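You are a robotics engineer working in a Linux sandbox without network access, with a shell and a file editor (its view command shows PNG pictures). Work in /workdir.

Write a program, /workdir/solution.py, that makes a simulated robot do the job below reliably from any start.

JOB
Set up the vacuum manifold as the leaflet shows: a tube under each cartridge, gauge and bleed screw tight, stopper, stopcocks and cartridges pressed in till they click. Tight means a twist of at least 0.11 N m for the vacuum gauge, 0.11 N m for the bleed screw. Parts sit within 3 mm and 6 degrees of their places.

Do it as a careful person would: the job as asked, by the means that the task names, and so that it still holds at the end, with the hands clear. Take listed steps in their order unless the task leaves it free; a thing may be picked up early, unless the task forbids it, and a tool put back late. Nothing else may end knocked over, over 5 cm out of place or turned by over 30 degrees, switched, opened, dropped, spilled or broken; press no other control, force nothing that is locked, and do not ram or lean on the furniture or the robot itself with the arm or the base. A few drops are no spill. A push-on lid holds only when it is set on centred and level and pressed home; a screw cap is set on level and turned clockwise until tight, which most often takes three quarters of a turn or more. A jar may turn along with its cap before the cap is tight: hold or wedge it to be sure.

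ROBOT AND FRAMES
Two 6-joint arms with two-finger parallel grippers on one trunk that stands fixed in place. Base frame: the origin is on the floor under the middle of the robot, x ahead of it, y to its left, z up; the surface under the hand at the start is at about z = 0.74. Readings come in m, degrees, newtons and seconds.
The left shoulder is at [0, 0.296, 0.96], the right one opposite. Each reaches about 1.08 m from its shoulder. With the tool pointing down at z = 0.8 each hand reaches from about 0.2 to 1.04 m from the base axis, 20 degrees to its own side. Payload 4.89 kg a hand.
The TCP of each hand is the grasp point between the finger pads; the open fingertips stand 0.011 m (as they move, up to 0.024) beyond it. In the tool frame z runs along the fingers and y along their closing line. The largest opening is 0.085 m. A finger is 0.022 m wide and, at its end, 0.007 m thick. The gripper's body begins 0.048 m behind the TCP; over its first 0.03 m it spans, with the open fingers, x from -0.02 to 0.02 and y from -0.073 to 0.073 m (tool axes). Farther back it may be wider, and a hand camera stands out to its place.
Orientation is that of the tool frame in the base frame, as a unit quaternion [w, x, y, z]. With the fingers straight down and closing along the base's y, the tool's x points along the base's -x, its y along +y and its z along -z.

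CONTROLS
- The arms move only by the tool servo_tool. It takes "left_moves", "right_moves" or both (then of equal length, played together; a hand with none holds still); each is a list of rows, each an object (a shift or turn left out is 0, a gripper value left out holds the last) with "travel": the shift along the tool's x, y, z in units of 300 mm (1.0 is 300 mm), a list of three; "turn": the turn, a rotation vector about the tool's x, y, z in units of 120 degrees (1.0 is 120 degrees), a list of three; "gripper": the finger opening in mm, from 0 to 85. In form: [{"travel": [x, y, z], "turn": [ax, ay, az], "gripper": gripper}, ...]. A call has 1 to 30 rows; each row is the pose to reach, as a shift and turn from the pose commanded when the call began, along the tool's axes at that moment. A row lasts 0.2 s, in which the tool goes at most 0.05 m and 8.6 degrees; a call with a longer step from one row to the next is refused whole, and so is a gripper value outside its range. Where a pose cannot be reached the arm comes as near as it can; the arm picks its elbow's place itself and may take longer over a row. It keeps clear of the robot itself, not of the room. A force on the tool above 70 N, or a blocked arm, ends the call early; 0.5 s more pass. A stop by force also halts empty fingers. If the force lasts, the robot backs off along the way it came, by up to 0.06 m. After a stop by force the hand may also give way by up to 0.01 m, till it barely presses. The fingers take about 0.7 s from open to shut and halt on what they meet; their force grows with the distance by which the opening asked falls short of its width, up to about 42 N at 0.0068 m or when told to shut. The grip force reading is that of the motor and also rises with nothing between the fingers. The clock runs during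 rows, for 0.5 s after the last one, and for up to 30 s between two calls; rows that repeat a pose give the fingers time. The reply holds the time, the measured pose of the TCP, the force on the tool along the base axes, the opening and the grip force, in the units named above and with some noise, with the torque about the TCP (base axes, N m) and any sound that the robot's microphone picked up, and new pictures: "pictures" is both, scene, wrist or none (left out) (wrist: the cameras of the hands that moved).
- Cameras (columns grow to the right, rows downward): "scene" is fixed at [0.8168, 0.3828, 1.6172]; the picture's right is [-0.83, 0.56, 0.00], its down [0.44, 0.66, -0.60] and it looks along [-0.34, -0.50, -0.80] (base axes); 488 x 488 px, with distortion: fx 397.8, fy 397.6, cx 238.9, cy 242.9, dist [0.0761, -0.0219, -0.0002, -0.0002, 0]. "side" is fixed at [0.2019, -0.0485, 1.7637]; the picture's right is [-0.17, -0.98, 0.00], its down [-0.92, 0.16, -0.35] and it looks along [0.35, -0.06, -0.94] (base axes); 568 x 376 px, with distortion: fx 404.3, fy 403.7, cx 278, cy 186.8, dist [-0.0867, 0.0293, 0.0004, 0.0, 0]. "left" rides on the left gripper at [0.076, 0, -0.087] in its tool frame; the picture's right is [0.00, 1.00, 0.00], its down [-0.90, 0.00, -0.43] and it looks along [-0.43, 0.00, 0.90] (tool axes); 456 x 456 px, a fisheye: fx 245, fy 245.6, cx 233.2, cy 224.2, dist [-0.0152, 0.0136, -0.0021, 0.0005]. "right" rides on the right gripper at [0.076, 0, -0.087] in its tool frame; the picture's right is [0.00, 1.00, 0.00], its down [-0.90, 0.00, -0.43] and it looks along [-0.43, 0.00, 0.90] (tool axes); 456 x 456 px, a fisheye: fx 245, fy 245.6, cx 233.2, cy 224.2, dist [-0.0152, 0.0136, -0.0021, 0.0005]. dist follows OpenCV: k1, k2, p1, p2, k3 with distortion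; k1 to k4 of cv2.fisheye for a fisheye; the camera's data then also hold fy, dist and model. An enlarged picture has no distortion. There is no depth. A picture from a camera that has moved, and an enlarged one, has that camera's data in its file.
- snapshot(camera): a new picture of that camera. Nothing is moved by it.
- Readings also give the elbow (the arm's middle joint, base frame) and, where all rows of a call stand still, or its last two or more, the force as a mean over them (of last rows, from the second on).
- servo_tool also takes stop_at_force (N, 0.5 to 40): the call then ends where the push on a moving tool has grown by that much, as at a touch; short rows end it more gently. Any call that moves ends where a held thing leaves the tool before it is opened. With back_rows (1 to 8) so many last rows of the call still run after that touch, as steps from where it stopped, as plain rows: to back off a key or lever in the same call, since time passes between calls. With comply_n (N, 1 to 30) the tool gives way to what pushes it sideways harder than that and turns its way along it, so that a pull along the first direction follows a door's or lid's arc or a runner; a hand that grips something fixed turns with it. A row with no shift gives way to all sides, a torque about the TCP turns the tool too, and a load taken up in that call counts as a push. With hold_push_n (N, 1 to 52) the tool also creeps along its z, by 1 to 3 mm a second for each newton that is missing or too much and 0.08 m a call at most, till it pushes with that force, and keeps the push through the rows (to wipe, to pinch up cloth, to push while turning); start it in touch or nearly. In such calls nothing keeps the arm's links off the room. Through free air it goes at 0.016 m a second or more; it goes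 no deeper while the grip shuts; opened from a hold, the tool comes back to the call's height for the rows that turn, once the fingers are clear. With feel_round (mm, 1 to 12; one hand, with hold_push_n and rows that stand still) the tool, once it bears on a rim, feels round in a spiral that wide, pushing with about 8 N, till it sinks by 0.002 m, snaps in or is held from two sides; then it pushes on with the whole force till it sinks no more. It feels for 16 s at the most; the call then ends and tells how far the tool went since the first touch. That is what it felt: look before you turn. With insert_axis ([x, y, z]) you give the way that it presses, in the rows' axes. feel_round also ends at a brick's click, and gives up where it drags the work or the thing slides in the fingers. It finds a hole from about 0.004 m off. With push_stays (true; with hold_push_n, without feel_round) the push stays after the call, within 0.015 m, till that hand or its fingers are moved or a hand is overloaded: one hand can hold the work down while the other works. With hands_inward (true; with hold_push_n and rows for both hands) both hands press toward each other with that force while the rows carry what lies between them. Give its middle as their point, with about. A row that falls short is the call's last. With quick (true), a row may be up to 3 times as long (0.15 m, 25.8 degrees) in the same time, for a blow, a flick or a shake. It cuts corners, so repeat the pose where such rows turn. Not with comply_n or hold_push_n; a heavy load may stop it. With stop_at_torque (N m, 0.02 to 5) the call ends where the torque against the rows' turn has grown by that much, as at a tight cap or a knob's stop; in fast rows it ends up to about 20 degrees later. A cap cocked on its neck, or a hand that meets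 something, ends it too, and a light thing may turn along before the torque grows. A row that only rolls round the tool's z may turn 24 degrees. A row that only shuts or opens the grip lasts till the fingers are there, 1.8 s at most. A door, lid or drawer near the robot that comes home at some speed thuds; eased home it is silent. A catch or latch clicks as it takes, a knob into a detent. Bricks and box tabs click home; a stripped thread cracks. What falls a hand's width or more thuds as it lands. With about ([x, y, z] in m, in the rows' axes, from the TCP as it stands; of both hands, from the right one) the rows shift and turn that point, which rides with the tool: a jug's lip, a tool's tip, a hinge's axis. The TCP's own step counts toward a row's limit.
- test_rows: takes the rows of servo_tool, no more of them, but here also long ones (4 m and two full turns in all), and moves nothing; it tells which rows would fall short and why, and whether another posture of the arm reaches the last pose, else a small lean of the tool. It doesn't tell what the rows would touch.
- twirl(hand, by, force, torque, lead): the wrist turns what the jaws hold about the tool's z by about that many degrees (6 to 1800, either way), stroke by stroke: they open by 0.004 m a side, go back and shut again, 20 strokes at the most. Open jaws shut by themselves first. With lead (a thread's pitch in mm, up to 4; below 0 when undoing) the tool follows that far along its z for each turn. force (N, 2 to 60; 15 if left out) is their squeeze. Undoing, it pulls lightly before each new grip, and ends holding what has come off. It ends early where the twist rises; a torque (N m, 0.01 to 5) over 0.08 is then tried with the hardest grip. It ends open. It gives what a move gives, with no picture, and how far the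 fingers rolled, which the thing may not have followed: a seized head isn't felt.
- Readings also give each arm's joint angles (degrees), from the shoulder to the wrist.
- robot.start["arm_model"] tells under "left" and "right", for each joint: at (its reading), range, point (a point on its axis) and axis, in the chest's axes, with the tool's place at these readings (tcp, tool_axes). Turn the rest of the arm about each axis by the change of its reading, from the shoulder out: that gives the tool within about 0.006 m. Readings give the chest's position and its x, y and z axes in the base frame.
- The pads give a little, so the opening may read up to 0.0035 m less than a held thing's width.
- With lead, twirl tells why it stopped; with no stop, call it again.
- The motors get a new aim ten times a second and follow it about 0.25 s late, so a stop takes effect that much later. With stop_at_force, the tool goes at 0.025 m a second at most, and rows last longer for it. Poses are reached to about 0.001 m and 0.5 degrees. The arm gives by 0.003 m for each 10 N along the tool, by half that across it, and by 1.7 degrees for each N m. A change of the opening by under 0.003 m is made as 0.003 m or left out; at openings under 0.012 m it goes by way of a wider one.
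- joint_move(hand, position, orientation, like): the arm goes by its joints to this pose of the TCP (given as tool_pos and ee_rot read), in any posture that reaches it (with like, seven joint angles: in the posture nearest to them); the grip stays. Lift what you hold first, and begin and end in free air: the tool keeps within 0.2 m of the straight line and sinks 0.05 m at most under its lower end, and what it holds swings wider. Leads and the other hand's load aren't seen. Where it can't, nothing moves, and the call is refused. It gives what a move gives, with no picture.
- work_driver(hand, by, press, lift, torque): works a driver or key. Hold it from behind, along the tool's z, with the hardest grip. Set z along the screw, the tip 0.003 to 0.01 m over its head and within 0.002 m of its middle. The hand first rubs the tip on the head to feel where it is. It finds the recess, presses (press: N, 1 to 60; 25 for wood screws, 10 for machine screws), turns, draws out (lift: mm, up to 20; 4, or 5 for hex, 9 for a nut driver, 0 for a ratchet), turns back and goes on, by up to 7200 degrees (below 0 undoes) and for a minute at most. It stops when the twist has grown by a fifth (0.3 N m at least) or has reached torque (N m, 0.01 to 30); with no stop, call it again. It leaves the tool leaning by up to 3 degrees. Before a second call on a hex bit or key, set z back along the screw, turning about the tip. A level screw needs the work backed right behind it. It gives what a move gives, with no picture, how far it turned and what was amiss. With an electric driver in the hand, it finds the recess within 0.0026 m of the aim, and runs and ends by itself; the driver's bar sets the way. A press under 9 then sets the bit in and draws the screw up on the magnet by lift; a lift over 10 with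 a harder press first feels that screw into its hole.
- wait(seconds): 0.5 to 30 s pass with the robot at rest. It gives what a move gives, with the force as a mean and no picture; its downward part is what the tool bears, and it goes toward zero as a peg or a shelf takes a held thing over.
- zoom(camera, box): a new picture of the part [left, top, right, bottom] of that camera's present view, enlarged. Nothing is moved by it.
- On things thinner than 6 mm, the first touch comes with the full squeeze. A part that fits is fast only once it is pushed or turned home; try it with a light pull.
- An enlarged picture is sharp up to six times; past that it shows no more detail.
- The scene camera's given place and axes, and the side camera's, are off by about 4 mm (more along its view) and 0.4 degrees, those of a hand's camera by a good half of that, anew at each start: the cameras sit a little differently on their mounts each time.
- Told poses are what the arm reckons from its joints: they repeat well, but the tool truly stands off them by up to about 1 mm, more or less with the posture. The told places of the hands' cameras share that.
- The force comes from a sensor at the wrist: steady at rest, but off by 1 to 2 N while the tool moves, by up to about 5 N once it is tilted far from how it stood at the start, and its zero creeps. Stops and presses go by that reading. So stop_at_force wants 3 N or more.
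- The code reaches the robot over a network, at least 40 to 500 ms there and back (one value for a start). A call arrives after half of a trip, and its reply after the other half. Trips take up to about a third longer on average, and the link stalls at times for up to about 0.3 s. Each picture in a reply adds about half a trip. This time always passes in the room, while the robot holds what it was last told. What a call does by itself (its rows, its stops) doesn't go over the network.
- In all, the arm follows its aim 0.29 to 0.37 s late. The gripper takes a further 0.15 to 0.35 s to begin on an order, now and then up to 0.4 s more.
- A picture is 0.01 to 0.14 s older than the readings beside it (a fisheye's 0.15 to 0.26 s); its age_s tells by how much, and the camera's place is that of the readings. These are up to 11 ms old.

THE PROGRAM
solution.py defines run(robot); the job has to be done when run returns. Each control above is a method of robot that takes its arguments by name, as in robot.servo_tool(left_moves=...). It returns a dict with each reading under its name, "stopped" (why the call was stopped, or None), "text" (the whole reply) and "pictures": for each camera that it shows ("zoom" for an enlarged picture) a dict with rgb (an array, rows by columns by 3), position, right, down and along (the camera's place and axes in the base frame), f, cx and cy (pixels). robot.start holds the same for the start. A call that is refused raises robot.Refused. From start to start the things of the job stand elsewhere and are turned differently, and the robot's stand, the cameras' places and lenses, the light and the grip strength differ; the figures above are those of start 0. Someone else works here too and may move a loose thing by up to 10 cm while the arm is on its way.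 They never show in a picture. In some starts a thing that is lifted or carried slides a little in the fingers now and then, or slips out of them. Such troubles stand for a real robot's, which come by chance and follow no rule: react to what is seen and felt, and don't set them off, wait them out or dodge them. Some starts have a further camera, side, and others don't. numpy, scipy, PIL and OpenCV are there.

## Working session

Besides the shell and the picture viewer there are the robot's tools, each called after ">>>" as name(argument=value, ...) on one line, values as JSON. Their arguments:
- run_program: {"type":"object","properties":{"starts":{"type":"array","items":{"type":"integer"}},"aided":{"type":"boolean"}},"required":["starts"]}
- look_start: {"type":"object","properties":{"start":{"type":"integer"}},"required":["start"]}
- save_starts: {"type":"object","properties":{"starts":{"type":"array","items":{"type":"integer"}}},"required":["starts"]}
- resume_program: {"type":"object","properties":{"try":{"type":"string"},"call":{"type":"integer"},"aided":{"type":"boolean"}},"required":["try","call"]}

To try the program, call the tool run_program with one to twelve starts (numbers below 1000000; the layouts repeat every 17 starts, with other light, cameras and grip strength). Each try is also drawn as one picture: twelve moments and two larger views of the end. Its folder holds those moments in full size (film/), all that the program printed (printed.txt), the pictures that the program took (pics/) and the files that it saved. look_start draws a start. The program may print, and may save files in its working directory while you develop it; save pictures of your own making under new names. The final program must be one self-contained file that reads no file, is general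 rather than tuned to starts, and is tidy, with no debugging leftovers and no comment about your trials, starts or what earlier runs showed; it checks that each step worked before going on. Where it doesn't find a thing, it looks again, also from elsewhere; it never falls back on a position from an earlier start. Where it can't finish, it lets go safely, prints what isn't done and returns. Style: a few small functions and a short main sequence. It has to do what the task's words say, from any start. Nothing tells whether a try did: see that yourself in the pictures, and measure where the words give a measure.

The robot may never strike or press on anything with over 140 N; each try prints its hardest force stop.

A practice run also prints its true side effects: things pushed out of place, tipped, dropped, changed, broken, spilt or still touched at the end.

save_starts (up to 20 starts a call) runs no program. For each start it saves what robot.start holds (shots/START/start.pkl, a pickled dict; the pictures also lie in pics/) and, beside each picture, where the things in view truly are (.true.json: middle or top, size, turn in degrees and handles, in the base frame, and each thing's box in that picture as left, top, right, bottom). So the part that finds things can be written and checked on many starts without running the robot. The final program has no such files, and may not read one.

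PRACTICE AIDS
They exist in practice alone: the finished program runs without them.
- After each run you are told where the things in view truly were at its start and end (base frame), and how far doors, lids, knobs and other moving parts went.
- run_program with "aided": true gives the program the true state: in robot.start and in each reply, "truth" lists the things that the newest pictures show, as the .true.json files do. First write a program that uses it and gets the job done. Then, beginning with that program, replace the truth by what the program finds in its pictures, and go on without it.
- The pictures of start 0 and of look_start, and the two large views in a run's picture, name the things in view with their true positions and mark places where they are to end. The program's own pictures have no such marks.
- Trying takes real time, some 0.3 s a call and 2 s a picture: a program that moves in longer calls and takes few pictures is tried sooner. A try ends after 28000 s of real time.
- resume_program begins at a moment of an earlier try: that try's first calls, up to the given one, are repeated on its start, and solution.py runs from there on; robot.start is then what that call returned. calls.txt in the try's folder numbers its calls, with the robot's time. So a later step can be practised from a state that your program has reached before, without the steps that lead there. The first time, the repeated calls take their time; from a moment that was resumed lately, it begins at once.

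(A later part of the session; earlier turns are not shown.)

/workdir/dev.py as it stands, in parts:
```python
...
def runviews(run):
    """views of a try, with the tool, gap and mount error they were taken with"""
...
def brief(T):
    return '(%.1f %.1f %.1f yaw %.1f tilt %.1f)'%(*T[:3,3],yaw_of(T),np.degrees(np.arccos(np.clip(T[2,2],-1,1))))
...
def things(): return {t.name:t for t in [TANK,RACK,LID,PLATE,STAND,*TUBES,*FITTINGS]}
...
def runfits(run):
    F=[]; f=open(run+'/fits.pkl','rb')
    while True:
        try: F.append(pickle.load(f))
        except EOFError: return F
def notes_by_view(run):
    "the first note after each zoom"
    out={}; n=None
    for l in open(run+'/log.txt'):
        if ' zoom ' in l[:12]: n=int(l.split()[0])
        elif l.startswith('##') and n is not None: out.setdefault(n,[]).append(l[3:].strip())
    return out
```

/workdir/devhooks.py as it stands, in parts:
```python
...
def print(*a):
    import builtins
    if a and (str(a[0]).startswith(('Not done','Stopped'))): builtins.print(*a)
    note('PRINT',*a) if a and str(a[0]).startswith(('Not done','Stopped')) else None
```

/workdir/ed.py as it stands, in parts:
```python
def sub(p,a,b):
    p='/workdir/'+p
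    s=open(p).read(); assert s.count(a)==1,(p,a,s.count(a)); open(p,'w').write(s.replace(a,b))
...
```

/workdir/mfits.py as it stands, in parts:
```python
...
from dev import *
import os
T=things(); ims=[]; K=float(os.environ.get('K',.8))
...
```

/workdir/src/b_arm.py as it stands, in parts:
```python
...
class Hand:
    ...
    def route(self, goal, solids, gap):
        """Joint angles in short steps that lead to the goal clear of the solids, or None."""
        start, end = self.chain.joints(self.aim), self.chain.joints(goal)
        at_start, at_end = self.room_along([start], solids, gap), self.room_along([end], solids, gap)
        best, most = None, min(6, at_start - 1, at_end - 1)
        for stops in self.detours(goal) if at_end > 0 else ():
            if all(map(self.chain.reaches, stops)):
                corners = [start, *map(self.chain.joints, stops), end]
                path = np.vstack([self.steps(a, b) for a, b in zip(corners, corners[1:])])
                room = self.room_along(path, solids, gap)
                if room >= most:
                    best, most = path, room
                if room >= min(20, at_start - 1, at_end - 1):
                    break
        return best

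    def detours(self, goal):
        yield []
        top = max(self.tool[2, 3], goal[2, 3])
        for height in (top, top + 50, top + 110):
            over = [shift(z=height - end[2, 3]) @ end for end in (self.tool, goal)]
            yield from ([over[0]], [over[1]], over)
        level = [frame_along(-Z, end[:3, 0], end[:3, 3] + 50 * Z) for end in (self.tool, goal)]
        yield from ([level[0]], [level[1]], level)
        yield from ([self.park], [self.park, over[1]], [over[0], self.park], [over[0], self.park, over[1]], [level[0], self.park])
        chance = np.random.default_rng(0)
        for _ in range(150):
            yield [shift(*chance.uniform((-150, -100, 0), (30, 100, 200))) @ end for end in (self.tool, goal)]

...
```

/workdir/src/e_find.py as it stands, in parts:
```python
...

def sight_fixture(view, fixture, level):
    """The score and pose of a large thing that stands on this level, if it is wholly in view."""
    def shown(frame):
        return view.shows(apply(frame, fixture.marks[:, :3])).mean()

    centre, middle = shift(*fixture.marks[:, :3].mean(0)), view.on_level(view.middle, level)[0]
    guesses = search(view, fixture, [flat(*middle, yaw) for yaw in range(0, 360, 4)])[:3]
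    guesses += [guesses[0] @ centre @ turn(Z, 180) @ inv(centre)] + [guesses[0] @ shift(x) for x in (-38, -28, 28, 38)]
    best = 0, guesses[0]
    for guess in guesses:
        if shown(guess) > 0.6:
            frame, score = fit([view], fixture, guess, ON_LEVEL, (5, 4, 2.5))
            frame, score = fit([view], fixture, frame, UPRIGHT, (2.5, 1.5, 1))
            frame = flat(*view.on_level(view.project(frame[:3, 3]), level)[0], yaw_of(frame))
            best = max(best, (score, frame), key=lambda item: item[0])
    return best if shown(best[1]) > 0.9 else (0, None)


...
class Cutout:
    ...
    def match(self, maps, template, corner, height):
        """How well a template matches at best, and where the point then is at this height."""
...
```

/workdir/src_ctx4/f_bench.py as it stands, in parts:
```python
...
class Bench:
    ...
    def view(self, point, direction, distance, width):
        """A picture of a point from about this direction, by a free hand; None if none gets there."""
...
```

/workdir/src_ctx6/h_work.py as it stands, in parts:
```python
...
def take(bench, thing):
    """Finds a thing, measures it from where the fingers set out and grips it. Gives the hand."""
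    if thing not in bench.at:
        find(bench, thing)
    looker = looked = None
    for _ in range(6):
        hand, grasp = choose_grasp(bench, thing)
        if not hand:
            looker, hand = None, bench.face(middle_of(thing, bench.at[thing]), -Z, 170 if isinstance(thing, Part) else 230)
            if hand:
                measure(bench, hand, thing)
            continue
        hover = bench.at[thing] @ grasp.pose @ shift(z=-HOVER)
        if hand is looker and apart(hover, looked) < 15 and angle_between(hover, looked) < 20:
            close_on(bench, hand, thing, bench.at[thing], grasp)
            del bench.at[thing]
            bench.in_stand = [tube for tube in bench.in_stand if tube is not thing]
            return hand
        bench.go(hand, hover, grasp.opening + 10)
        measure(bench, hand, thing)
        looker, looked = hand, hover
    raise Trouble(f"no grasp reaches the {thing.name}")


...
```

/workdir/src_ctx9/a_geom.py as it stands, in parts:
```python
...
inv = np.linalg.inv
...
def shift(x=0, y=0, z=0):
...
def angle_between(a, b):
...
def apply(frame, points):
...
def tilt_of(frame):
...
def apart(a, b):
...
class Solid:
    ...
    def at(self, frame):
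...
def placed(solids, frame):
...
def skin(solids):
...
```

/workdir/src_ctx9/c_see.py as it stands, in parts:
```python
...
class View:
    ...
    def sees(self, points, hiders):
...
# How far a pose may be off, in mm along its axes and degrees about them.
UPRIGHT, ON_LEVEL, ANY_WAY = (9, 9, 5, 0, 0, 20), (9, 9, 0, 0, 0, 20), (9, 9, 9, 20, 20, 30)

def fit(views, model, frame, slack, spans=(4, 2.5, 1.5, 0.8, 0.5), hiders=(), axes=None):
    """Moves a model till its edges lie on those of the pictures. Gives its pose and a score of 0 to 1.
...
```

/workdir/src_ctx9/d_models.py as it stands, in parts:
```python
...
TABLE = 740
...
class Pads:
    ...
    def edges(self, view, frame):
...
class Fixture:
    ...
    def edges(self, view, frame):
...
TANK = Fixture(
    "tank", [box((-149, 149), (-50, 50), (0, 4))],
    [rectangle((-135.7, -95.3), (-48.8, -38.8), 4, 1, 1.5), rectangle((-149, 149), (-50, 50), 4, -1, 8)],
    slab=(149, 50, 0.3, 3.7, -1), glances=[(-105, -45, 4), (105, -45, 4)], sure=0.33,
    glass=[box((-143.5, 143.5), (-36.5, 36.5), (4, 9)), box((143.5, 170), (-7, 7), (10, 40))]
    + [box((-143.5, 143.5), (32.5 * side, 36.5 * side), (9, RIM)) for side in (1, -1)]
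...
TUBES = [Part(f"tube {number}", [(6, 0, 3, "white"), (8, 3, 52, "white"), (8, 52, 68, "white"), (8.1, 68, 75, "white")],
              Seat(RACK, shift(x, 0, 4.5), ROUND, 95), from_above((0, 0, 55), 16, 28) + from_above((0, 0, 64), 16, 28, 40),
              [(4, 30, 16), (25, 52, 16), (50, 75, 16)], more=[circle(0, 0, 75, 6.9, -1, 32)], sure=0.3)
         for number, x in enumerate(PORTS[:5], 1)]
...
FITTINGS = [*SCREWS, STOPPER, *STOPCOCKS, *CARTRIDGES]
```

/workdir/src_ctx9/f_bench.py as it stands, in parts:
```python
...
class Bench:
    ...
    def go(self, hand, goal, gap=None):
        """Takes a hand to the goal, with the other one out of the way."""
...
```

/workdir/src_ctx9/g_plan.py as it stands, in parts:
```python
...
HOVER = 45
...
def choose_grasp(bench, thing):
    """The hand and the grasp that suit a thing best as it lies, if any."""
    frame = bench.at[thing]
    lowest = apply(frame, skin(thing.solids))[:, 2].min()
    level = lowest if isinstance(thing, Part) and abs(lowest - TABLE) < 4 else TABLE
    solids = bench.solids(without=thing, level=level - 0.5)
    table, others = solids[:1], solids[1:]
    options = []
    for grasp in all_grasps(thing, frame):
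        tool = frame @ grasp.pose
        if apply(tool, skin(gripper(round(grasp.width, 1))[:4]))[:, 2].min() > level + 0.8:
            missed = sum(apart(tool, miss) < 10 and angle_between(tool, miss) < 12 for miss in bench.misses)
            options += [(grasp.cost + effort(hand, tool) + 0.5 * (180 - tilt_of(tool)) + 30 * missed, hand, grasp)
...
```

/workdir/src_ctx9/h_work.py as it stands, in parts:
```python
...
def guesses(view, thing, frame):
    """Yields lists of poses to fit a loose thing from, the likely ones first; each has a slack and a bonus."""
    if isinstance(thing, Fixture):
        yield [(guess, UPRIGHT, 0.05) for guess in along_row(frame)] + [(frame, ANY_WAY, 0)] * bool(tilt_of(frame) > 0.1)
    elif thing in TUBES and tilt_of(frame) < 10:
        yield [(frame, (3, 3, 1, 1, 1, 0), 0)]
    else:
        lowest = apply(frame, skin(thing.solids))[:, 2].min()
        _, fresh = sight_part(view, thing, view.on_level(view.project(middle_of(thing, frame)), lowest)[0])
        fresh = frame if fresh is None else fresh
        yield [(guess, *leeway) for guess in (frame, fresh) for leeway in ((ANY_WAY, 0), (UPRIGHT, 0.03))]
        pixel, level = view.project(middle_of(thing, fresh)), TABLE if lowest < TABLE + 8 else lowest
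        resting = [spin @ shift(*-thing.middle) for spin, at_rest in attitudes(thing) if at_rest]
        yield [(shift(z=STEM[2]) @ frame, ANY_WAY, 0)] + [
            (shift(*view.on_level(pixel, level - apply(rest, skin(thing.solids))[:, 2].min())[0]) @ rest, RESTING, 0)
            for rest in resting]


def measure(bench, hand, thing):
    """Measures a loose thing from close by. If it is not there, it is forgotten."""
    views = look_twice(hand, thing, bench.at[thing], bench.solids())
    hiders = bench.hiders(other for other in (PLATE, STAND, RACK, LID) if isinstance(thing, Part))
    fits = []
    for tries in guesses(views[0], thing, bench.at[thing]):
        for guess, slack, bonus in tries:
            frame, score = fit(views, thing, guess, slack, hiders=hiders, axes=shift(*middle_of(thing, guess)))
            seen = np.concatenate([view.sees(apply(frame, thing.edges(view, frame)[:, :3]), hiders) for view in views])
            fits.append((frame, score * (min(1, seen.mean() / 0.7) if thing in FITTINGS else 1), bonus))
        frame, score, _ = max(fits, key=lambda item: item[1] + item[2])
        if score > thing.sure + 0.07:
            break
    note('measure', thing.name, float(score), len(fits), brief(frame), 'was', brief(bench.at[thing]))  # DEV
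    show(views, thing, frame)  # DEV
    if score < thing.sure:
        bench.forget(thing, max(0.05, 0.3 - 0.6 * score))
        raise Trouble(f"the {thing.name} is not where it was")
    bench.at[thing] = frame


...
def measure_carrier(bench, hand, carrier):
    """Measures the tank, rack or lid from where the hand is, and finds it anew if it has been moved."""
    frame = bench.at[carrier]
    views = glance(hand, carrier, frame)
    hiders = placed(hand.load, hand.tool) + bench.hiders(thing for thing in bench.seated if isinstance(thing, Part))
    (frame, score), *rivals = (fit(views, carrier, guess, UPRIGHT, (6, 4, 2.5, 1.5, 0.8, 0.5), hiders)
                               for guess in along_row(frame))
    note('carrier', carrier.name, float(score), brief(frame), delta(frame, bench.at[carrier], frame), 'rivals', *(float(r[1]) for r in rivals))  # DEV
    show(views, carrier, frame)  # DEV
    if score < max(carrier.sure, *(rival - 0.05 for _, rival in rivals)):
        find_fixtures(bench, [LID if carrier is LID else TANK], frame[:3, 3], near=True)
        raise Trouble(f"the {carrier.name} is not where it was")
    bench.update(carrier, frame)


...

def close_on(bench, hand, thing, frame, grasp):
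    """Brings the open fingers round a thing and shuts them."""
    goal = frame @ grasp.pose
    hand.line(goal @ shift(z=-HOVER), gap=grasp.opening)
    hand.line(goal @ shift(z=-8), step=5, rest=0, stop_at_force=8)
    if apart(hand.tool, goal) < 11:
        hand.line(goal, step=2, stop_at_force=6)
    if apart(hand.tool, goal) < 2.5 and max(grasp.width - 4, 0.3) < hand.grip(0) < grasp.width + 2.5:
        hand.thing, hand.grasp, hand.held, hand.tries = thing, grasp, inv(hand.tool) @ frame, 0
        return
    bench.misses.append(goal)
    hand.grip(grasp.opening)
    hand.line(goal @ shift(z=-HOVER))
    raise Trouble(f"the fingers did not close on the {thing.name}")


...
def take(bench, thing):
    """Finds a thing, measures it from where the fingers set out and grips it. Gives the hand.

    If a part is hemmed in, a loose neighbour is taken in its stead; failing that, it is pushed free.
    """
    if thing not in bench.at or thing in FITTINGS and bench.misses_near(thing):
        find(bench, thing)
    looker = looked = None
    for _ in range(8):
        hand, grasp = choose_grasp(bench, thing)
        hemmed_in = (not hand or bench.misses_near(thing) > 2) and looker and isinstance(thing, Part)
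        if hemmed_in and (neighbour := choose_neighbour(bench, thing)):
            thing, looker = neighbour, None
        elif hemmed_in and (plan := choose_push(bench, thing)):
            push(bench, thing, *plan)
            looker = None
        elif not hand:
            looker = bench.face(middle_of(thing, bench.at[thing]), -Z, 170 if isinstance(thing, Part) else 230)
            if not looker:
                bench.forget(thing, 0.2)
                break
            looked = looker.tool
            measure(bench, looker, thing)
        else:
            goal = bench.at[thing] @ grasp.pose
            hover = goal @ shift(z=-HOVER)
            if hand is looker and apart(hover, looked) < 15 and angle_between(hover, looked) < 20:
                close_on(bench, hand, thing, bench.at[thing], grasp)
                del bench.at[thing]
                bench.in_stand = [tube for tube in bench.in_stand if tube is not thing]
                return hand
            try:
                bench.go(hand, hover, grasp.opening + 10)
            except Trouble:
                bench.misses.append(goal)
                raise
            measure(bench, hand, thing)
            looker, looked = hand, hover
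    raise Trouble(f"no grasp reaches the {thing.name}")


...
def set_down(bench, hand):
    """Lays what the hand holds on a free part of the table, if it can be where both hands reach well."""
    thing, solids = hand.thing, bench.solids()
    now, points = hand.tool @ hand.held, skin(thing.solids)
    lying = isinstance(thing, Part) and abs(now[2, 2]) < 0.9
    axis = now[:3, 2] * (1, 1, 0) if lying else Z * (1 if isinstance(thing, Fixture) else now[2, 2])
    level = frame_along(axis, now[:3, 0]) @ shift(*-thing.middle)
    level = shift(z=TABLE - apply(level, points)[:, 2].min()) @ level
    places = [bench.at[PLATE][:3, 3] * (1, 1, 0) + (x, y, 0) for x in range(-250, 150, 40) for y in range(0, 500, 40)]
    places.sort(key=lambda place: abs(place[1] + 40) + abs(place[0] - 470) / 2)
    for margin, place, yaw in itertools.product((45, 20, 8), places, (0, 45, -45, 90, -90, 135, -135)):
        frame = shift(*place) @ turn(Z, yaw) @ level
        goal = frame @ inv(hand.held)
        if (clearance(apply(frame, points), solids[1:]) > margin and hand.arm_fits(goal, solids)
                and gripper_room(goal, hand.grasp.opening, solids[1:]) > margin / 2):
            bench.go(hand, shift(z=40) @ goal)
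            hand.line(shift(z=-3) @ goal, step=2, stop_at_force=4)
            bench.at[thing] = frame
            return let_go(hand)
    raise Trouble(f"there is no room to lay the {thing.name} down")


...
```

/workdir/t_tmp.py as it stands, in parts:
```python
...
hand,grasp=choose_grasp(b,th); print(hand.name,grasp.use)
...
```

View /workdir/v/a.png

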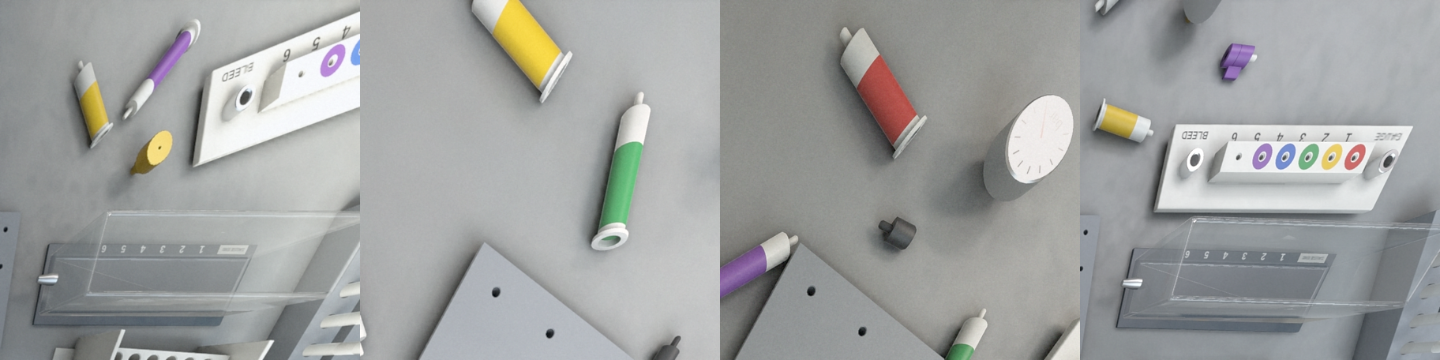

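```bash
cd /workdir; R=1 K=0.66 python3 mfits.py 031_start29:544,546,557; cat > t_pen.py <<'EOF'
from dev import *
import re
T=things(); out=[]
for run in sorted(glob.glob('runs/028_*')+glob.glob('runs/030_*')+glob.glob('runs/031_*')):
    try: F=runfits(run)
    except: continue
    N=notes_by_view(run)
    for r in F:
        l=(N.get(r['views'][-1]) or [''])[0]
        m=re.match(r'measure (.*?) ([0-9.]+) (\d+)',l)
        th=T[r['thing']]
        if not m or not isinstance(th,Part) or float(m[2])<th.sure or th in TUBES: continue
        low=apply(r['frame'],skin(th.solids))[:,2].min()-740
        if low<9: out.append((th.name.split()[-1],low,tilt_of(r['frame']),run[5:],r['views'][0],float(m[2])))
for k in sorted({o[0] for o in out}):
    o=[x for x in out if x[0]==k]; print(k,len(o),np.percentile([x[1] for x in o],[0,2,10,50,90,98,100]).round(1),[(x[3],x[4],round(float(x[1]),1),int(x[2]),x[5]) for x in o if x[1]<-2.2 or x[1]>2.5])
o=[x for x in out if x[0]=='cartridge']; print(np.percentile([x[2] for x in o],[0,2,5,10,50,90,95,98,100]).round(1))
print([(x[3],x[4],round(float(x[1]),1),round(float(x[2]),1),x[5]) for x in o if abs(x[2]-87.3)>1.5])
EOF
python3 t_pen.py
```

```text
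cartridge 193 [-4.5 -2.7 -1.3 -0.3  0.6  1.3  2.4] [('030_start33', 654, -3.2, 86, 0.6), ('030_start41', 619, -2.6, 89, 0.55), ('031_start29', 544, -3.8, 83, 0.56), ('031_start38', 593, -4.5, 84, 0.58), ('031_start43', 614, -2.7, 89, 0.54)]
gauge 45 [-2.  -1.4 -1.  -0.   0.9  5.5  5.7] [('028_start12', 193, 3.5, 0, 0.73), ('031_start29', 197, 5.7, 0, 0.79), ('031_start29', 201, 5.5, 0, 0.7)]
screw 53 [-20.   -2.8  -1.8  -0.9   0.3   5.9   6.2] [('028_start11', 319, -2.8, 89, 0.61), ('028_start12', 231, -20.0, 0, 0.75), ('028_start16', 307, 6.2, 0, 0.69), ('028_start16', 319, 5.5, 89, 0.62), ('028_start16', 327, 5.9, 90, 0.58), ('028_start16', 331, 4.7, 90, 0.53)]
stopcock 305 [-3.6 -2.  -1.4 -0.4  0.6  1.5  3.7] [('028_start19', 526, 2.7, 90, 0.69), ('028_start20', 528, 2.5, 89, 0.63), ('028_start20', 704, -2.3, 89, 0.71), ('030_start33', 488, 3.7, 1, 0.8), ('031_start30', 406, -2.3, 89, 0.7), ('031_start42', 645, -3.6, 90, 0.68)]
stopper 87 [-2.9 -2.6 -1.1  0.1  1.4  2.5  4.5] [('028_start11', 391, 4.2, 0, 0.74), ('028_start13', 778, -2.5, 0, 0.6), ('028_start13', 987, -2.8, 0, 0.76), ('030_start28', 245, 4.5, 0, 0.64), ('031_start42', 393, -2.9, 93, 0.69)]
[ 51.3  85.9  86.5  86.8  87.3  87.8  88.3  94.9 100.8]
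[('028_start18', 553, 0.1, 94.3, 0.63), ('028_start20', 901, 0.3, 100.8, 0.62), ('028_start20', 905, 0.9, 100.8, 0.62), ('030_start26', 440, -0.7, 95.4, 0.66), ('030_start28', 514, -2.1, 84.4, 0.53), ('030_start33', 689, -0.7, 51.3, 0.63), ('030_start35', 434, -1.9, 95.5, 0.57), ('030_start41', 619, -2.6, 90.0, 0.55), ('031_start29', 544, -3.8, 83.7, 0.56), ('031_start38', 593, -4.5, 84.9, 0.58), ('031_start43', 534, -0.2, 94.8, 0.57), ('031_start43', 614, -2.7, 89.6, 0.54)]
```

View /workdir/v/a.png

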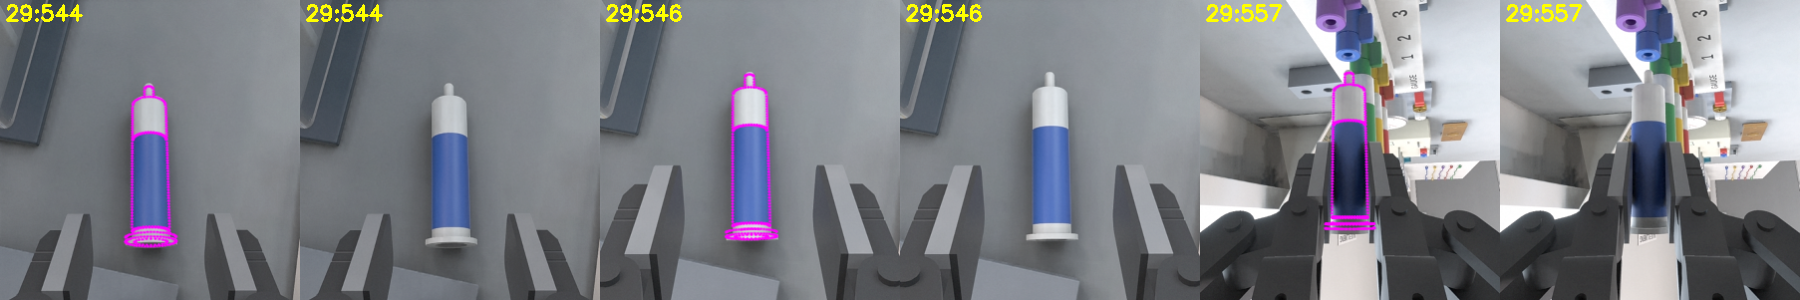

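```bash
cd /workdir; cat > t_tank2.py <<'EOF'
from dev import *
import re
ims=[]
for run in sorted(glob.glob('runs/030_*')+glob.glob('runs/031_*')):
    try: F=[r for r in runfits(run) if r['thing']=='tank']
    except: continue
    V={v.n:v for v in runviews(run)}
    H=[r for r in runfits(run) if r['thing'] in('rack','lid')]
    for r in F[:1]+F[-1:]:
        h=[x for x in H if x['views'][0]>r['views'][0]][0]; th=things()[h['thing']]
        views=[V[n] for n in r['views']]; hv=V[h['views'][0]]
        hid=placed(th.solids,views[0].tool@inv(hv.tool)@h['frame'])
        f=r['frame']; out=[]
        for sl in (5,0.7):
            g,s=fit(views,TANK,shift(z=740-f[2,3])@f,(9,9,sl,0,0,20),(6,4,2.5,1.5,.8,.5),hid); out.append('%s %.2f'%(brief(g)[:-10],s))
        print(run[5:],th.name,brief(f)[:-10],'|',*out)
EOF
python3 t_tank2.py
```

```text
030_start22 rack (610.8 -30.8 742.2 yaw -91.4 | (610.8 -30.8 742.2 yaw -91.4 0.67 (610.9 -30.3 741.6 yaw -91.4 0.63
030_start22 lid (610.0 -31.3 742.0 yaw -91.8 | (610.0 -31.3 742.0 yaw -91.8 0.46 (610.3 -31.0 741.5 yaw -91.8 0.45
030_start23 rack (663.8 -39.5 740.4 yaw -89.9 | (663.8 -39.5 740.4 yaw -89.9 0.73 (663.8 -39.5 740.3 yaw -89.9 0.73
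030_start23 lid (664.8 -38.3 740.4 yaw -90.0 | (664.8 -38.3 740.4 yaw -90.0 0.55 (664.8 -38.3 740.4 yaw -90.0 0.55
030_start25 rack (713.3 -40.4 739.8 yaw -89.9 | (713.2 -40.4 739.8 yaw -90.0 0.57 (713.0 -40.5 739.8 yaw -90.1 0.56
030_start25 lid (714.7 -39.8 740.5 yaw -89.8 | (714.7 -39.8 740.5 yaw -89.8 0.56 (714.7 -39.8 740.4 yaw -89.8 0.56
030_start26 rack (607.1 -37.5 741.6 yaw -91.0 | (607.1 -37.5 741.6 yaw -91.0 0.72 (607.2 -37.2 741.2 yaw -91.0 0.70
030_start26 lid (608.7 -39.2 741.9 yaw -91.4 | (608.6 -39.3 741.9 yaw -91.4 0.53 (609.3 -38.1 740.5 yaw -91.4 0.51
030_start28 rack (668.9 -83.8 741.0 yaw -92.1 | (668.9 -83.8 741.0 yaw -92.1 0.55 (668.9 -83.7 740.8 yaw -92.1 0.54
030_start28 lid (669.7 -84.1 741.1 yaw -92.1 | (669.7 -84.1 741.1 yaw -92.1 0.46 (669.8 -84.0 740.9 yaw -92.1 0.46
030_start31 rack (724.1 -20.6 739.8 yaw -89.7 | (724.1 -20.6 739.9 yaw -89.7 0.49 (724.1 -20.5 740.0 yaw -89.7 0.49
030_start31 lid (724.8 -21.4 741.0 yaw -89.5 | (724.8 -21.4 741.0 yaw -89.5 0.48 (724.8 -21.3 740.8 yaw -89.5 0.48
030_start32 rack (815.3 -12.8 741.1 yaw -88.9 | (815.3 -12.8 741.1 yaw -88.9 0.67 (815.3 -12.9 740.7 yaw -88.9 0.68
030_start32 lid (818.3 -14.7 739.6 yaw -88.4 | (818.3 -14.7 739.5 yaw -88.4 0.57 (818.3 -14.7 739.6 yaw -88.4 0.57
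030_start33 rack (614.3 -41.4 741.1 yaw -89.9 | (614.3 -41.4 741.1 yaw -89.9 0.68 (614.3 -41.1 740.7 yaw -89.9 0.68
030_start33 lid (614.3 -38.4 740.9 yaw -89.8 | (614.3 -38.4 740.8 yaw -89.8 0.57 (614.4 -38.3 740.5 yaw -89.8 0.57
030_start34 rack (614.5 -16.9 740.4 yaw -91.3 | (614.5 -16.9 740.4 yaw -91.3 0.70 (614.5 -16.9 740.3 yaw -91.3 0.70
030_start34 lid (615.1 -18.1 741.5 yaw -92.1 | (615.1 -18.1 741.5 yaw -92.1 0.44 (615.2 -17.9 741.1 yaw -92.1 0.44
030_start35 rack (631.6 -21.5 740.7 yaw -89.8 | (631.6 -21.5 740.7 yaw -89.8 0.67 (631.6 -21.5 740.7 yaw -89.8 0.67
030_start35 lid (633.5 -20.9 741.6 yaw -89.6 | (633.5 -20.9 741.6 yaw -89.6 0.57 (633.6 -20.9 741.4 yaw -89.6 0.57
030_start36 rack (664.0 -89.5 741.0 yaw -90.0 | (664.0 -89.5 741.0 yaw -90.0 0.63 (664.0 -89.4 740.8 yaw -90.0 0.63
030_start36 lid (664.1 -90.7 740.7 yaw -90.5 | (664.0 -90.8 740.7 yaw -90.5 0.46 (664.1 -90.7 740.5 yaw -90.6 0.46
030_start41 rack (711.4 -21.4 740.5 yaw -88.2 | (711.4 -21.4 740.5 yaw -88.2 0.70 (711.4 -21.4 740.4 yaw -88.2 0.70
030_start41 lid (710.6 -23.3 741.3 yaw -88.6 | (710.7 -23.3 741.3 yaw -88.6 0.45 (710.7 -23.0 740.8 yaw -88.6 0.44
031_start27 rack (711.8 -38.7 740.3 yaw -90.4 | (711.8 -38.7 740.2 yaw -90.4 0.54 (711.8 -38.8 740.1 yaw -90.4 0.54
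031_start27 lid (714.2 -35.8 739.8 yaw -89.9 | (714.3 -35.8 739.7 yaw -89.9 0.56 (714.2 -35.8 739.8 yaw -89.9 0.56
031_start29 rack (703.7 -44.8 741.1 yaw -88.7 | (703.7 -44.8 741.1 yaw -88.7 0.60 (703.7 -44.9 740.8 yaw -88.7 0.60
031_start29 lid (703.5 -47.2 743.1 yaw -89.4 | (703.4 -47.2 743.2 yaw -89.5 0.49 (704.3 -45.7 741.2 yaw -89.5 0.45
031_start30 rack (713.8 -40.4 741.0 yaw -90.7 | (713.8 -40.4 741.0 yaw -90.7 0.50 (713.8 -40.6 740.5 yaw -90.7 0.48
031_start30 lid (714.8 -40.2 741.2 yaw -90.1 | (716.5 -38.8 737.4 yaw -90.2 0.51 (715.7 -40.0 740.8 yaw -89.8 0.57
031_start38 rack (591.1 -12.3 741.1 yaw -93.6 | (591.1 -12.4 741.1 yaw -93.6 0.50 (591.2 -11.9 740.4 yaw -93.6 0.50
031_start38 lid (593.9 -10.9 741.2 yaw -93.3 | (594.0 -10.9 741.1 yaw -93.3 0.49 (594.0 -10.9 741.0 yaw -93.4 0.49
031_start42 rack (712.2 -41.0 734.6 yaw -90.9 | (712.3 -41.0 734.6 yaw -90.9 0.63 (711.7 -41.9 740.1 yaw -90.8 0.59
031_start42 lid (714.7 -41.8 741.1 yaw -90.9 | (714.7 -41.8 741.1 yaw -90.9 0.46 (714.8 -41.6 740.8 yaw -91.0 0.46
031_start43 rack (606.9 -38.1 741.7 yaw -91.9 | (606.9 -38.1 741.7 yaw -91.9 0.49 (606.9 -37.6 740.9 yaw -91.9 0.47
031_start43 lid (607.5 -38.7 741.7 yaw -91.8 | (607.4 -38.7 741.6 yaw -91.9 0.45 (607.4 -38.3 741.0 yaw -92.0 0.43
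031_start49 rack (814.9 -14.2 741.2 yaw -89.0 | (814.9 -14.2 741.2 yaw -89.0 0.63 (815.0 -14.4 740.7 yaw -89.1 0.61
031_start49 lid (817.3 -14.3 740.5 yaw -88.1 | (817.3 -14.3 740.5 yaw -88.1 0.57 (817.3 -14.3 740.4 yaw -88.1 0.57
031_start54 rack (707.5 -32.7 740.6 yaw -88.9 | (707.5 -32.7 740.6 yaw -88.9 0.53 (707.5 -32.8 740.4 yaw -89.0 0.54
031_start54 lid (707.2 -34.1 741.4 yaw -88.6 | (707.1 -34.1 741.4 yaw -88.6 0.47 (707.4 -33.8 741.0 yaw -88.5 0.46
```

```bash
cd /workdir; cat > /tmp/e6.py <<'EOF'
from ed import *
sub('src/h_work.py','''            seen = np.concatenate([view.sees(apply(frame, thing.edges(view, frame)[:, :3]), hiders) for view in views])
            fits.append((frame, score * (min(1, seen.mean() / 0.7) if thing in FITTINGS else 1), bonus))
''','''            fits.append((frame, credit(views, thing, frame, score, hiders), bonus))
''')
sub('src/h_work.py','''def measure(bench, hand, thing):''','''def credit(views, thing, frame, score, hiders):
    """The score of a fit, lessened where it puts a fitting mostly out of sight or into the table."""
    if thing not in FITTINGS:
        return score
    seen = np.concatenate([view.sees(apply(frame, thing.edges(view, frame)[:, :3]), hiders) for view in views])
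    return score * min(1, seen.mean() / 0.7) - 0.04 * max(0, TABLE - 1.2 - lowest_of(thing, frame))


def measure(bench, hand, thing):''')
sub('src/e_find.py','''def sight_fixture(view, fixture, level):''','''def lowest_of(thing, frame):
    return apply(frame, skin(thing.solids))[:, 2].min()


def sight_fixture(view, fixture, level):''')
sub('src/h_work.py','''        lowest = apply(frame, skin(thing.solids))[:, 2].min()
''','''        lowest = lowest_of(thing, frame)
''')
sub('src/h_work.py','level - apply(rest, skin(thing.solids))[:, 2].min()','level - lowest_of(thing, rest)')
sub('src/g_plan.py','lowest = apply(frame, skin(thing.solids))[:, 2].min()','lowest = lowest_of(thing, frame)')
sub('src/h_work.py','shift(z=TABLE - apply(level, points)[:, 2].min()) @ level','shift(z=TABLE - lowest_of(thing, level)) @ level')
sub('src/h_work.py','fit(views, carrier, guess, UPRIGHT, (6,','fit(views, carrier, guess, ON_LEVEL, (6,')
sub('src/c_see.py','(9, 9, 5, 0, 0, 20), (9, 9, 0, 0, 0, 20)','(9, 9, 5, 0, 0, 20), (9, 9, 0, 0, 0, 20)')
sub('src/h_work.py','fit(views, carrier, guess, ON_LEVEL, (6,','fit(views, carrier, guess, (9, 9, 0.7, 0, 0, 20), (6,')
sub('src/h_work.py','    for _ in range(8):\n        hand, grasp = choose_grasp','    for count in range(8):\n        hand, grasp = choose_grasp')
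sub('src/h_work.py','''            goal = bench.at[thing] @ grasp.pose
            hover = goal @ shift(z=-HOVER)
            if hand is looker and apart(hover, looked) < 15 and angle_between(hover, looked) < 20:
                close_on(bench, hand, thing, bench.at[thing], grasp)
                del bench.at[thing]
                bench.in_stand = [tube for tube in bench.in_stand if tube is not thing]
                return hand
            try:
                bench.go(hand, hover, grasp.opening + 10)
            except Trouble:
                bench.misses.append(goal)
                raise
            measure(bench, hand, thing)
''','''            hover = bench.at[thing] @ grasp.pose @ shift(z=-HOVER)
            there = hand is looker and apart(hover, looked) < 15 and angle_between(hover, looked) < 20
            if not there:
                approach(bench, hand, hover, grasp)
            if there or hand is looker and count > 3:
                close_on(bench, hand, thing, bench.at[thing], grasp)
                del bench.at[thing]
                bench.in_stand = [tube for tube in bench.in_stand if tube is not thing]
                return hand
            measure(bench, hand, thing)
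''')
sub('src/h_work.py','''def close_on(bench, hand, thing, frame, grasp):''','''def approach(bench, hand, hover, grasp):
    """Takes a hand to where a grasp sets out. If it does not get there, the grasp counts as missed."""
    try:
        bench.go(hand, hover, grasp.opening + 10)
    except Trouble:
        bench.misses.append(hover @ shift(z=HOVER))
        raise


def close_on(bench, hand, thing, frame, grasp):''')
sub('src/b_arm.py','min(6, at_start - 1, at_end - 1)','min(4, at_start - 1, at_end - 1)')
sub('src/b_arm.py','yield from ([level[0]], [level[1]], level)','yield from ([level[0]], [level[1]], level, [level[0], shift(z=25) @ goal])')
EOF
python3 /tmp/e6.py; python3 t_tmp.py | tail -1;  N=1 ./lg 031_start42 "===== purple stopcock" 22 170; echo; N=1 ./lg 031_start43 "===== stopper" 22 170; echo;  N=1 ./lg 031_start54 "===== stopper" 30 170; echo; N=1 ./lg 031_start54 "===== blue stopcock" 22 170
```

```text
[(1, 0, 6, 27, 1), (-4, 1, 8, 31, 1), (1, 2, 6, 28, 1), (-4, 3, 8, 32, 1), (-39, 4, 9, 32, 1), (1, 5, 6, 29, 1), (-38, 6, 7, 34, 1), (-40, 7, 8, 33, 1), (5, 10, 33, 35, 40), (2, 11, 32, 35, 17), (2, 12, 37, 40, 40), (6, 13, 35, 36, 40), (-5, 14, 40, 42, 26), (-37, 16, 6, 46, 26), (-5, 18, 44, 46, 40), (-35, 19, 16, 35, 2), (-7, 20, 26, 32, 1), (-29, 21, 12, 37, 2)] [(3, 143, 11, 38, 3), (4, 37, 9, 37, 4), (4, 113, 9, 36, 4), (5, 10, 33, 35, 40), (6, 13, 35, 36, 40)] 113
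## ===== purple stopcock call 610 t 1656.00
## measure purple stopcock 0.62 4 (649.0 -460.1 747.7 12.9 90.0) was (649.9 -459.1 746.4 12.9 90.0)
## plan red cartridge right seat w 15.50 less 0 room 25.28 (718.5 -447.7 766.8 -153.0 138.3)
## plan red cartridge right seat w 15.50 less 0 room 25.28 (718.5 -447.7 766.8 -153.0 138.3)
## measure red cartridge 0.68 4 (664.5 -474.4 747.0 27.5 87.2) was (665.6 -474.5 745.6 27.7 86.7)
## plan red cartridge right seat w 15.50 less 0 room 25.58 (717.3 -447.2 767.8 -152.7 137.8)
## measure purple stopcock 0.66 4 (649.3 -460.3 747.1 13.0 90.0) was (649.0 -460.1 747.7 12.9 90.0)
## push purple stopcock right (648.3 -503.9 769.6 -45.0 140.0) [ 0. 50. 0.]
## plan purple stopcock right pass w 4.30 less 0 room 17.49 (666.9 -407.6 766.9 -111.4 168.0)
## measure purple stopcock 0.71 4 (668.0 -413.8 746.4 -23.6 88.7) was (669.7 -412.5 746.2 -21.4 89.9)
## plan purple stopcock right shift w 35 less 0 room 17.03 (657.5 -427.8 766.3 -22.8 167.9)
## measure purple stopcock 0.68 4 (668.9 -412.4 745.7 -22.1 90.6) was (668.0 -413.8 746.4 -23.6 88.7)
## plan purple stopcock right pass w 4.30 less 0 room 17.43 (666.6 -407.9 763.9 -112.5 168.0)
## measure purple stopcock 0.69 4 (667.6 -413.9 746.6 -23.7 88.4) was (668.9 -412.4 745.7 -22.1 90.6)
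## plan purple stopcock right shift w 35 less 0 room 18.73 (660.7 -429.4 767.5 -22.9 167.9)
## measure purple stopcock 0.69 4 (668.7 -412.4 746.0 -22.1 90.5) was (667.6 -413.9 746.6 -23.7 88.4)
## plan purple stopcock right pass w 4.30 less 0 room 17.41 (665.9 -407.7 766.7 -112.3 168.0)
## measure purple stopcock 0.62 4 (667.3 -414.1 748.0 -22.9 89.8) was (668.7 -412.4 746.0 -22.1 90.5)
## plan purple stopcock right shift w 35 less 0 room 19.90 (659.0 -429.5 769.3 157.3 155.0)
## measure purple stopcock 0.65 4 (666.7 -412.7 746.5 -23.2 89.8) was (667.3 -414.1 748.0 -22.9 89.8)
## TROUBLE no grasp reaches the purple stopcock
## plan purple stopcock right shift w 35 less 0 room 18.24 (658.4 -428.0 767.8 156.9 155.0)

## ===== stopper call 240 t 708.20
## plan stopper right pass w 4.30 less 0 room 3.55 (760.7 -171.9 769.1 -27.1 160.9)
## measure stopper 0.64 4 (763.6 -167.8 745.6 -19.0 90.1) was (762.9 -167.7 746.5 0.3 90.0)
## plan stopper right pass w 4.30 less 0 room 2.63 (761.5 -172.1 768.3 -26.0 160.8)
## offered stopper 0.70 0.70 d[-0.8 0.3 -0.8 | -0.4 -0.1 -0.0] gap 4.30
## carrier lid 0.78 (608.6 -37.8 830.4 -91.7 0.0) d[1.4 -0.2 0.1 | 0.0 0.0 -0.3] rivals 0.71 0.63
## held stopper 0.56 0.59 d[0.2 -2.1 -4.2 | -3.9 -0.2 0.1] gap 12.70
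## touch stopper 3.30
## pressed stopper 18 3.20 False
## pressed stopper 26 2.20 False
## touch None -5.15
## pressed top stopper -5.15 False
## TROUBLE the stopper did not click
## plan stopper left seat w 13 less 0 room 4.62 (606.5 -107.7 888.6 -91.7 180.0)
## measure stopper 0.68 4 (605.7 -104.0 867.1 -77.5 92.6) was (606.5 -107.7 851.4 13.3 0.0)
## plan stopper left pass w 4.30 less 0 room 3.57 (606.3 -106.5 888.4 -76.6 177.4)
## offered stopper 0.68 0.68 d[-0.7 0.9 -1.1 | -1.9 -0.1 -0.0] gap 4.30
## carrier lid 0.79 (608.4 -37.7 830.6 -91.8 0.0) d[-0.0 -0.2 0.2 | -0.0 0.0 -0.1] rivals 0.72 0.64
## held stopper 0.55 0.55 d[0.1 -0.0 0.4 | -0.0 -0.0 -0.0] gap 12.70
## touch stopper 0.62
## pressed stopper 18 0.12 False
## pressed stopper 26 -3.48 True

## ===== stopper call 252 t 696.70
## plan stopper right pass w 4.30 less 0 room 39.10 (504.7 -152.3 765.2 -144.3 180.0)
## measure stopper 0.69 4 (506.1 -149.6 747.7 -145.4 92.5) was (507.5 -150.2 746.5 -50.9 90.0)
## plan stopper right pass w 4.30 less 0 room 38.40 (503.9 -151.2 766.5 -145.2 177.5)
## offered stopper 0.67 0.67 d[-0.2 -0.7 -1.5 | -1.8 0.0 0.0] gap 4.30
## carrier lid 0.79 (708.7 -32.5 830.5 -88.2 0.0) d[0.8 0.2 0.1 | -0.0 0.0 -0.4] rivals 0.70 0.66
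## held stopper 0.57 0.57 d[0.1 -2.7 -2.8 | -14.6 0.1 -0.0] gap 12.80
## TROUBLE the stopper has swung in the fingers
## carrier lid 0.67 (708.7 -32.7 830.2 -88.2 0.0) d[0.2 -0.0 -0.2 | 0.0 0.0 0.0] rivals 0.64 0.66
## held stopper 0.64 0.64 d[-0.1 -0.0 0.3 | 0.0 0.1 0.0] gap 12.80
## touch stopper 4.54
## felt stopper 1.24 d[-0.3 3.5 -1.4 | -0.4 0.1 0.9]
## pressed stopper 18 1.14 False
## pressed stopper 26 -0.36 False
## touch None -3.02
## pressed top stopper -3.32 False
## seated stopper 0.31 d[-1.0 1.2 0.5 | -0.1 -0.1 -0.0]
## TROUBLE the stopper does not sit right
## plan stopper left seat w 13 less 0 room 5.14 (709.8 -101.4 889.0 -88.2 179.8)
## measure stopper 0.65 4 (709.6 -108.4 867.9 -89.2 91.8) was (709.9 -101.5 851.8 1.8 0.2)
## plan stopper left pass w 4.30 less 0 room 3.06 (709.7 -111.2 887.7 -89.3 178.2)
## offered stopper 0.68 0.68 d[1.0 -0.1 -0.9 | -3.0 -0.2 -0.0] gap 4.30
## carrier lid 0.77 (708.4 -31.9 831.8 -88.0 0.0) d[-0.8 -0.2 1.5 | -0.0 0.0 0.1] rivals 0.71 0.64
## held stopper 0.54 0.54 d[-0.2 -0.0 0.6 | -0.0 0.0 -0.0] gap 12.80
## touch stopper -0.47
## pressed stopper 18 -0.77 False
## pressed stopper 26 -2.47 True
## seated stopper 0.76 d[0.3 -0.7 -0.5 | 0.1 0.0 -0.0]
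## ===== red stopcock call 330 t 855.80
## plan red stopcock right pass w 4.30 less 0 room 43.94 (894.6 -63.2 765.1 -114.2 180.0)

## ===== blue stopcock call 430 t 1045.10
## plan blue stopcock right pass w 4.30 less 0 room 5.17 (858.5 -263.1 769.2 -114.6 160.9)
## measure blue stopcock 0.63 4 (861.2 -266.0 747.3 -29.5 89.9) was (862.9 -265.1 746.5 -27.8 90.0)
## plan blue stopcock right pass w 4.30 less 0 room 4.04 (859.1 -260.7 768.0 -119.5 168.0)
## offered blue stopcock 0.64 0.64 d[1.1 -0.3 -1.5 | -0.5 0.4 -5.5] gap 4.30
## carrier lid 0.86 (709.4 -32.7 830.1 -88.2 0.0) d[0.3 0.6 0.1 | -0.0 0.0 0.0] rivals 0.69 0.68
## held blue stopcock 0.62 0.62 d[0.4 0.0 -0.9 | 0.1 -0.1 -2.0] gap 20.00
## touch blue stopcock 0.93
## pressed blue stopcock 18 -0.27 True
## seated blue stopcock 0.72 d[0.1 0.2 0.3 | 0.3 -0.0 17.6]
## TROUBLE the blue stopcock does not sit right
## plan blue stopcock left seat w 20 less 0 room 9.21 (706.5 -47.8 892.5 -70.6 179.7)
## measure blue stopcock 0.74 4 (709.7 -47.2 852.6 -160.3 0.3) was (709.8 -46.9 851.4 -160.6 0.3)
## plan blue stopcock left seat w 20 less 0 room 9.76 (706.4 -48.1 893.6 -70.3 179.7)
## touch blue stopcock 1.37
## pressed blue stopcock 18 1.27 True
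## seated blue stopcock 0.73 d[0.3 0.4 0.3 | 0.2 0.1 0.5]
## ===== purple stopcock call 478 t 1134.20
## plan purple stopcock left pass w 4.30 less 0 room 36.18 (879.3 51.0 765.2 170.6 180.0)
## measure purple stopcock 0.65 4 (882.8 48.7 745.7 81.9 90.0) was (882.7 50.4 746.6 80.6 90.0)
## plan purple stopcock left pass w 4.30 less 0 room 36.06 (879.3 49.2 764.3 171.9 180.0)
## offered purple stopcock 0.71 0.71 d[0.7 1.4 -0.6 | -0.3 -0.6 -0.4] gap 4.30
```

```bash
cd /workdir; for r in runs/028_* runs/030_* runs/031_*; do awk -v r=${r#runs/} '/ zoom /{n=$1} /^## held stopper/{printf "\n%s %s %s %s %s %s %s %s %s %s %s", r, n, $4,$5,$6,$7,$8,$10,$11,$12,$14; f=1} f&&/^## (touch|felt|pressed) stopper/{printf " | %s %s %s %s", $2,$4,($2=="pressed"?$5:""),($2=="pressed"?$6:"")} /^## (=====|TROUBLE)/{if(f&&$2=="TROUBLE")printf " TROUBLE"; f=0}' $r/log.txt; done
```

```text
028_start10 288 0.63 d[-0.0 0.5 -0.5 | 0.0 0.4] gap 
028_start10 290 0.65 d[-0.0 0.0 -0.5 | 0.0 -0.1] gap 
028_start10 305 0.63 d[-0.0 -0.2 -0.1 | 0.0 0.0] gap  | touch 6.40   | felt -0.60   | pressed 18 -1.70 True
028_start11 404 0.33 d[0.0 0.2 2.0 | -0.0 0.0] gap  | touch 6.74   | felt -0.86   | pressed 18 -1.16 False | pressed 26 -6.86 True
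028_start12 310 0.69 d[-0.0 0.0 0.4 | -0.0 0.0] gap 
028_start12 312 0.68 d[-0.0 0.0 -0.2 | 0.0 0.1] gap 
028_start12 329 0.61 d[-0.0 -0.1 -0.2 | -0.0 -0.0] gap  | touch 0.67   | pressed 18 0.37 False | pressed 26 -0.53 True
028_start13 497 0.61 d[-0.0 -0.1 0.1 | 0.0 0.0] gap 
028_start13 499 0.63 d[-0.0 -0.0 0.6 | -0.0 0.0] gap  TROUBLE
028_start14 305 0.58 d[0.0 0.0 0.1 | -0.0 -0.0] gap 
028_start14 307 0.64 d[-0.0 -0.0 -0.1 | -0.0 -0.0] gap 
028_start14 324 0.69 d[-0.0 0.0 -0.5 | -0.0 0.0] gap  | touch 0.95   | pressed 18 0.55 False | pressed 26 -3.15 True
028_start18 310 0.67 d[-0.0 0.2 -0.6 | 0.0 -0.1] gap 
028_start18 312 0.68 d[-0.0 0.1 0.2 | 0.0 -0.0] gap 
028_start18 329 0.63 d[-0.0 -0.1 -0.9 | 0.0 -0.0] gap  | touch -0.35   | pressed 18 -1.35 False | pressed 26 -4.15 True
028_start19 495 0.47 d[-0.0 -0.2 -1.0 | -0.0 0.1] gap 
028_start19 498 0.61 d[0.0 -0.1 0.4 | -0.0 0.0] gap 
028_start19 515 0.61 d[-0.0 -0.0 -0.5 | 0.0 0.0] gap  | touch 0.50   | pressed 18 0.20 False | pressed 26 -3.20 True
028_start20 266 0.57 d[-0.0 0.2 -0.1 | 0.0 -0.1] gap 
028_start20 268 0.47 d[-0.0 0.4 0.3 | -0.0 -0.1] gap 
028_start20 285 0.60 d[-0.0 0.2 -0.4 | -0.0 -0.0] gap  | touch 1.09   | pressed 18 0.59 False | pressed 26 -3.31 True
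028_start21 331 0.66 d[-0.0 -0.0 -0.3 | 0.0 -0.1] gap 
028_start21 334 0.65 d[-0.0 -0.2 0.1 | 0.0 -0.2] gap 
028_start21 351 0.61 d[0.0 -0.1 0.4 | 0.0 0.0] gap  | touch 6.16   | felt -0.44   | pressed 18 -0.74 False | pressed 26 -2.14 True
030_start22 260 0.58 0.58 d[0.1 -0.0 0.7 -0.0 0.0 0.0] 12.70 | touch 0.20   | pressed 18 -0.20 False | pressed 26 -3.90 True
030_start23 250 0.64 0.64 d[0.1 -0.0 0.1 -0.0 -0.0 -0.0] 12.70 | touch 1.46   | pressed 18 1.16 False | pressed 26 -3.44 True
030_start26 248 0.59 0.59 d[-0.3 -0.0 0.2 -0.0 0.1 0.0] 12.70 | touch 0.87   | pressed 18 0.47 False | pressed 26 -0.93 True
030_start28 258 0.63 0.63 d[0.0 -0.0 0.6 0.0 -0.0 0.0] 12.70 | touch 0.70   | pressed 18 0.30 False | pressed 26 -1.50 True
030_start31 267 0.65 0.65 d[0.2 0.0 -0.9 0.0 -0.0 0.0] 12.80 | touch -0.54   | pressed 18 -0.84 False | pressed 26 -3.44 True
030_start32 311 0.53 0.53 d[-0.2 -0.0 0.2 -0.0 0.0 0.0] 12.70 | touch -0.66   | pressed 18 -0.96 False | pressed 26 -1.86 True
030_start33 394 0.57 0.57 d[-0.0 -0.0 0.4 -0.0 0.0 -0.0] 13.00 | touch 1.37   | pressed 18 1.07 False | pressed 26 -0.73 True
030_start34 267 0.52 0.59 d[0.1 -2.4 -4.3 -3.6 0.2 -0.1] 12.70 | touch 4.60   | felt -2.90   | pressed 18 -3.40 False | pressed 26 -6.90 True
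030_start35 256 0.58 0.59 d[0.0 0.1 -0.6 -1.8 0.2 -0.0] 13.20 | touch 0.53   | pressed 18 -1.07 True
030_start41 281 0.55 0.55 d[0.0 -0.0 0.1 0.0 -0.0 0.0] 12.80 | touch 1.71   | pressed 18 1.41 False | pressed 26 -1.79 True
031_start27 263 0.57 0.57 d[0.2 -0.0 0.2 -0.0 -0.1 -0.0] 12.90 | touch -0.20   | pressed 18 -0.60 False | pressed 26 -1.60 True
031_start29 272 0.64 0.64 d[0.2 0.0 -0.5 -0.0 -0.1 -0.0] 12.80 | touch -1.23   | pressed 18 -1.73 False | pressed 26 -6.33 True
031_start30 283 0.70 0.70 d[0.1 -0.0 -0.1 -0.0 -0.0 0.0] 12.80 | touch -0.03   | pressed 18 -0.33 False | pressed 26 -4.23 True
031_start38 285 0.66 0.66 d[0.1 -0.0 0.2 0.0 -0.0 -0.0] 12.80 | touch 6.58   | felt 0.28   | pressed 18 -0.12 False | pressed 26 -4.12 True
031_start42 419 0.46 0.47 d[0.1 -0.3 -13.9 -9.9 -0.1 -0.1] 12.70 TROUBLE
031_start42 423 0.51 0.51 d[-0.3 -0.0 0.6 0.0 0.0 -0.0] 12.70 | touch -5.30   | pressed 18 -9.70 False | pressed 26 -10.10 False
031_start43 269 0.56 0.59 d[0.2 -2.1 -4.2 -3.9 -0.2 0.1] 12.70 | touch 3.30   | pressed 18 3.20 False | pressed 26 2.20 False TROUBLE
031_start43 305 0.55 0.55 d[0.1 -0.0 0.4 -0.0 -0.0 -0.0] 12.70 | touch 0.62   | pressed 18 0.12 False | pressed 26 -3.48 True
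031_start49 315 0.65 0.65 d[0.0 -0.0 0.6 0.0 -0.0 0.0] 12.90 | touch -0.01   | pressed 18 -0.31 False | pressed 26 -2.71 True
031_start54 280 0.57 0.57 d[0.1 -2.7 -2.8 -14.6 0.1 -0.0] 12.80 TROUBLE
031_start54 284 0.64 0.64 d[-0.1 -0.0 0.3 0.0 0.1 0.0] 12.80 | touch 4.54   | felt 1.24   | pressed 18 1.14 False | pressed 26 -0.36 False TROUBLE
031_start54 323 0.54 0.54 d[-0.2 -0.0 0.6 -0.0 0.0 -0.0] 12.80 | touch -0.47   | pressed 18 -0.77 False | pressed 26 -2.47 True
```

```bash
cd /workdir; R=1 K=0.66 python3 mfits.py 030_start34:267 031_start42:419 031_start43:269 031_start54:280 031_start30:283 031_start27:263
```

```text
(no output)
```

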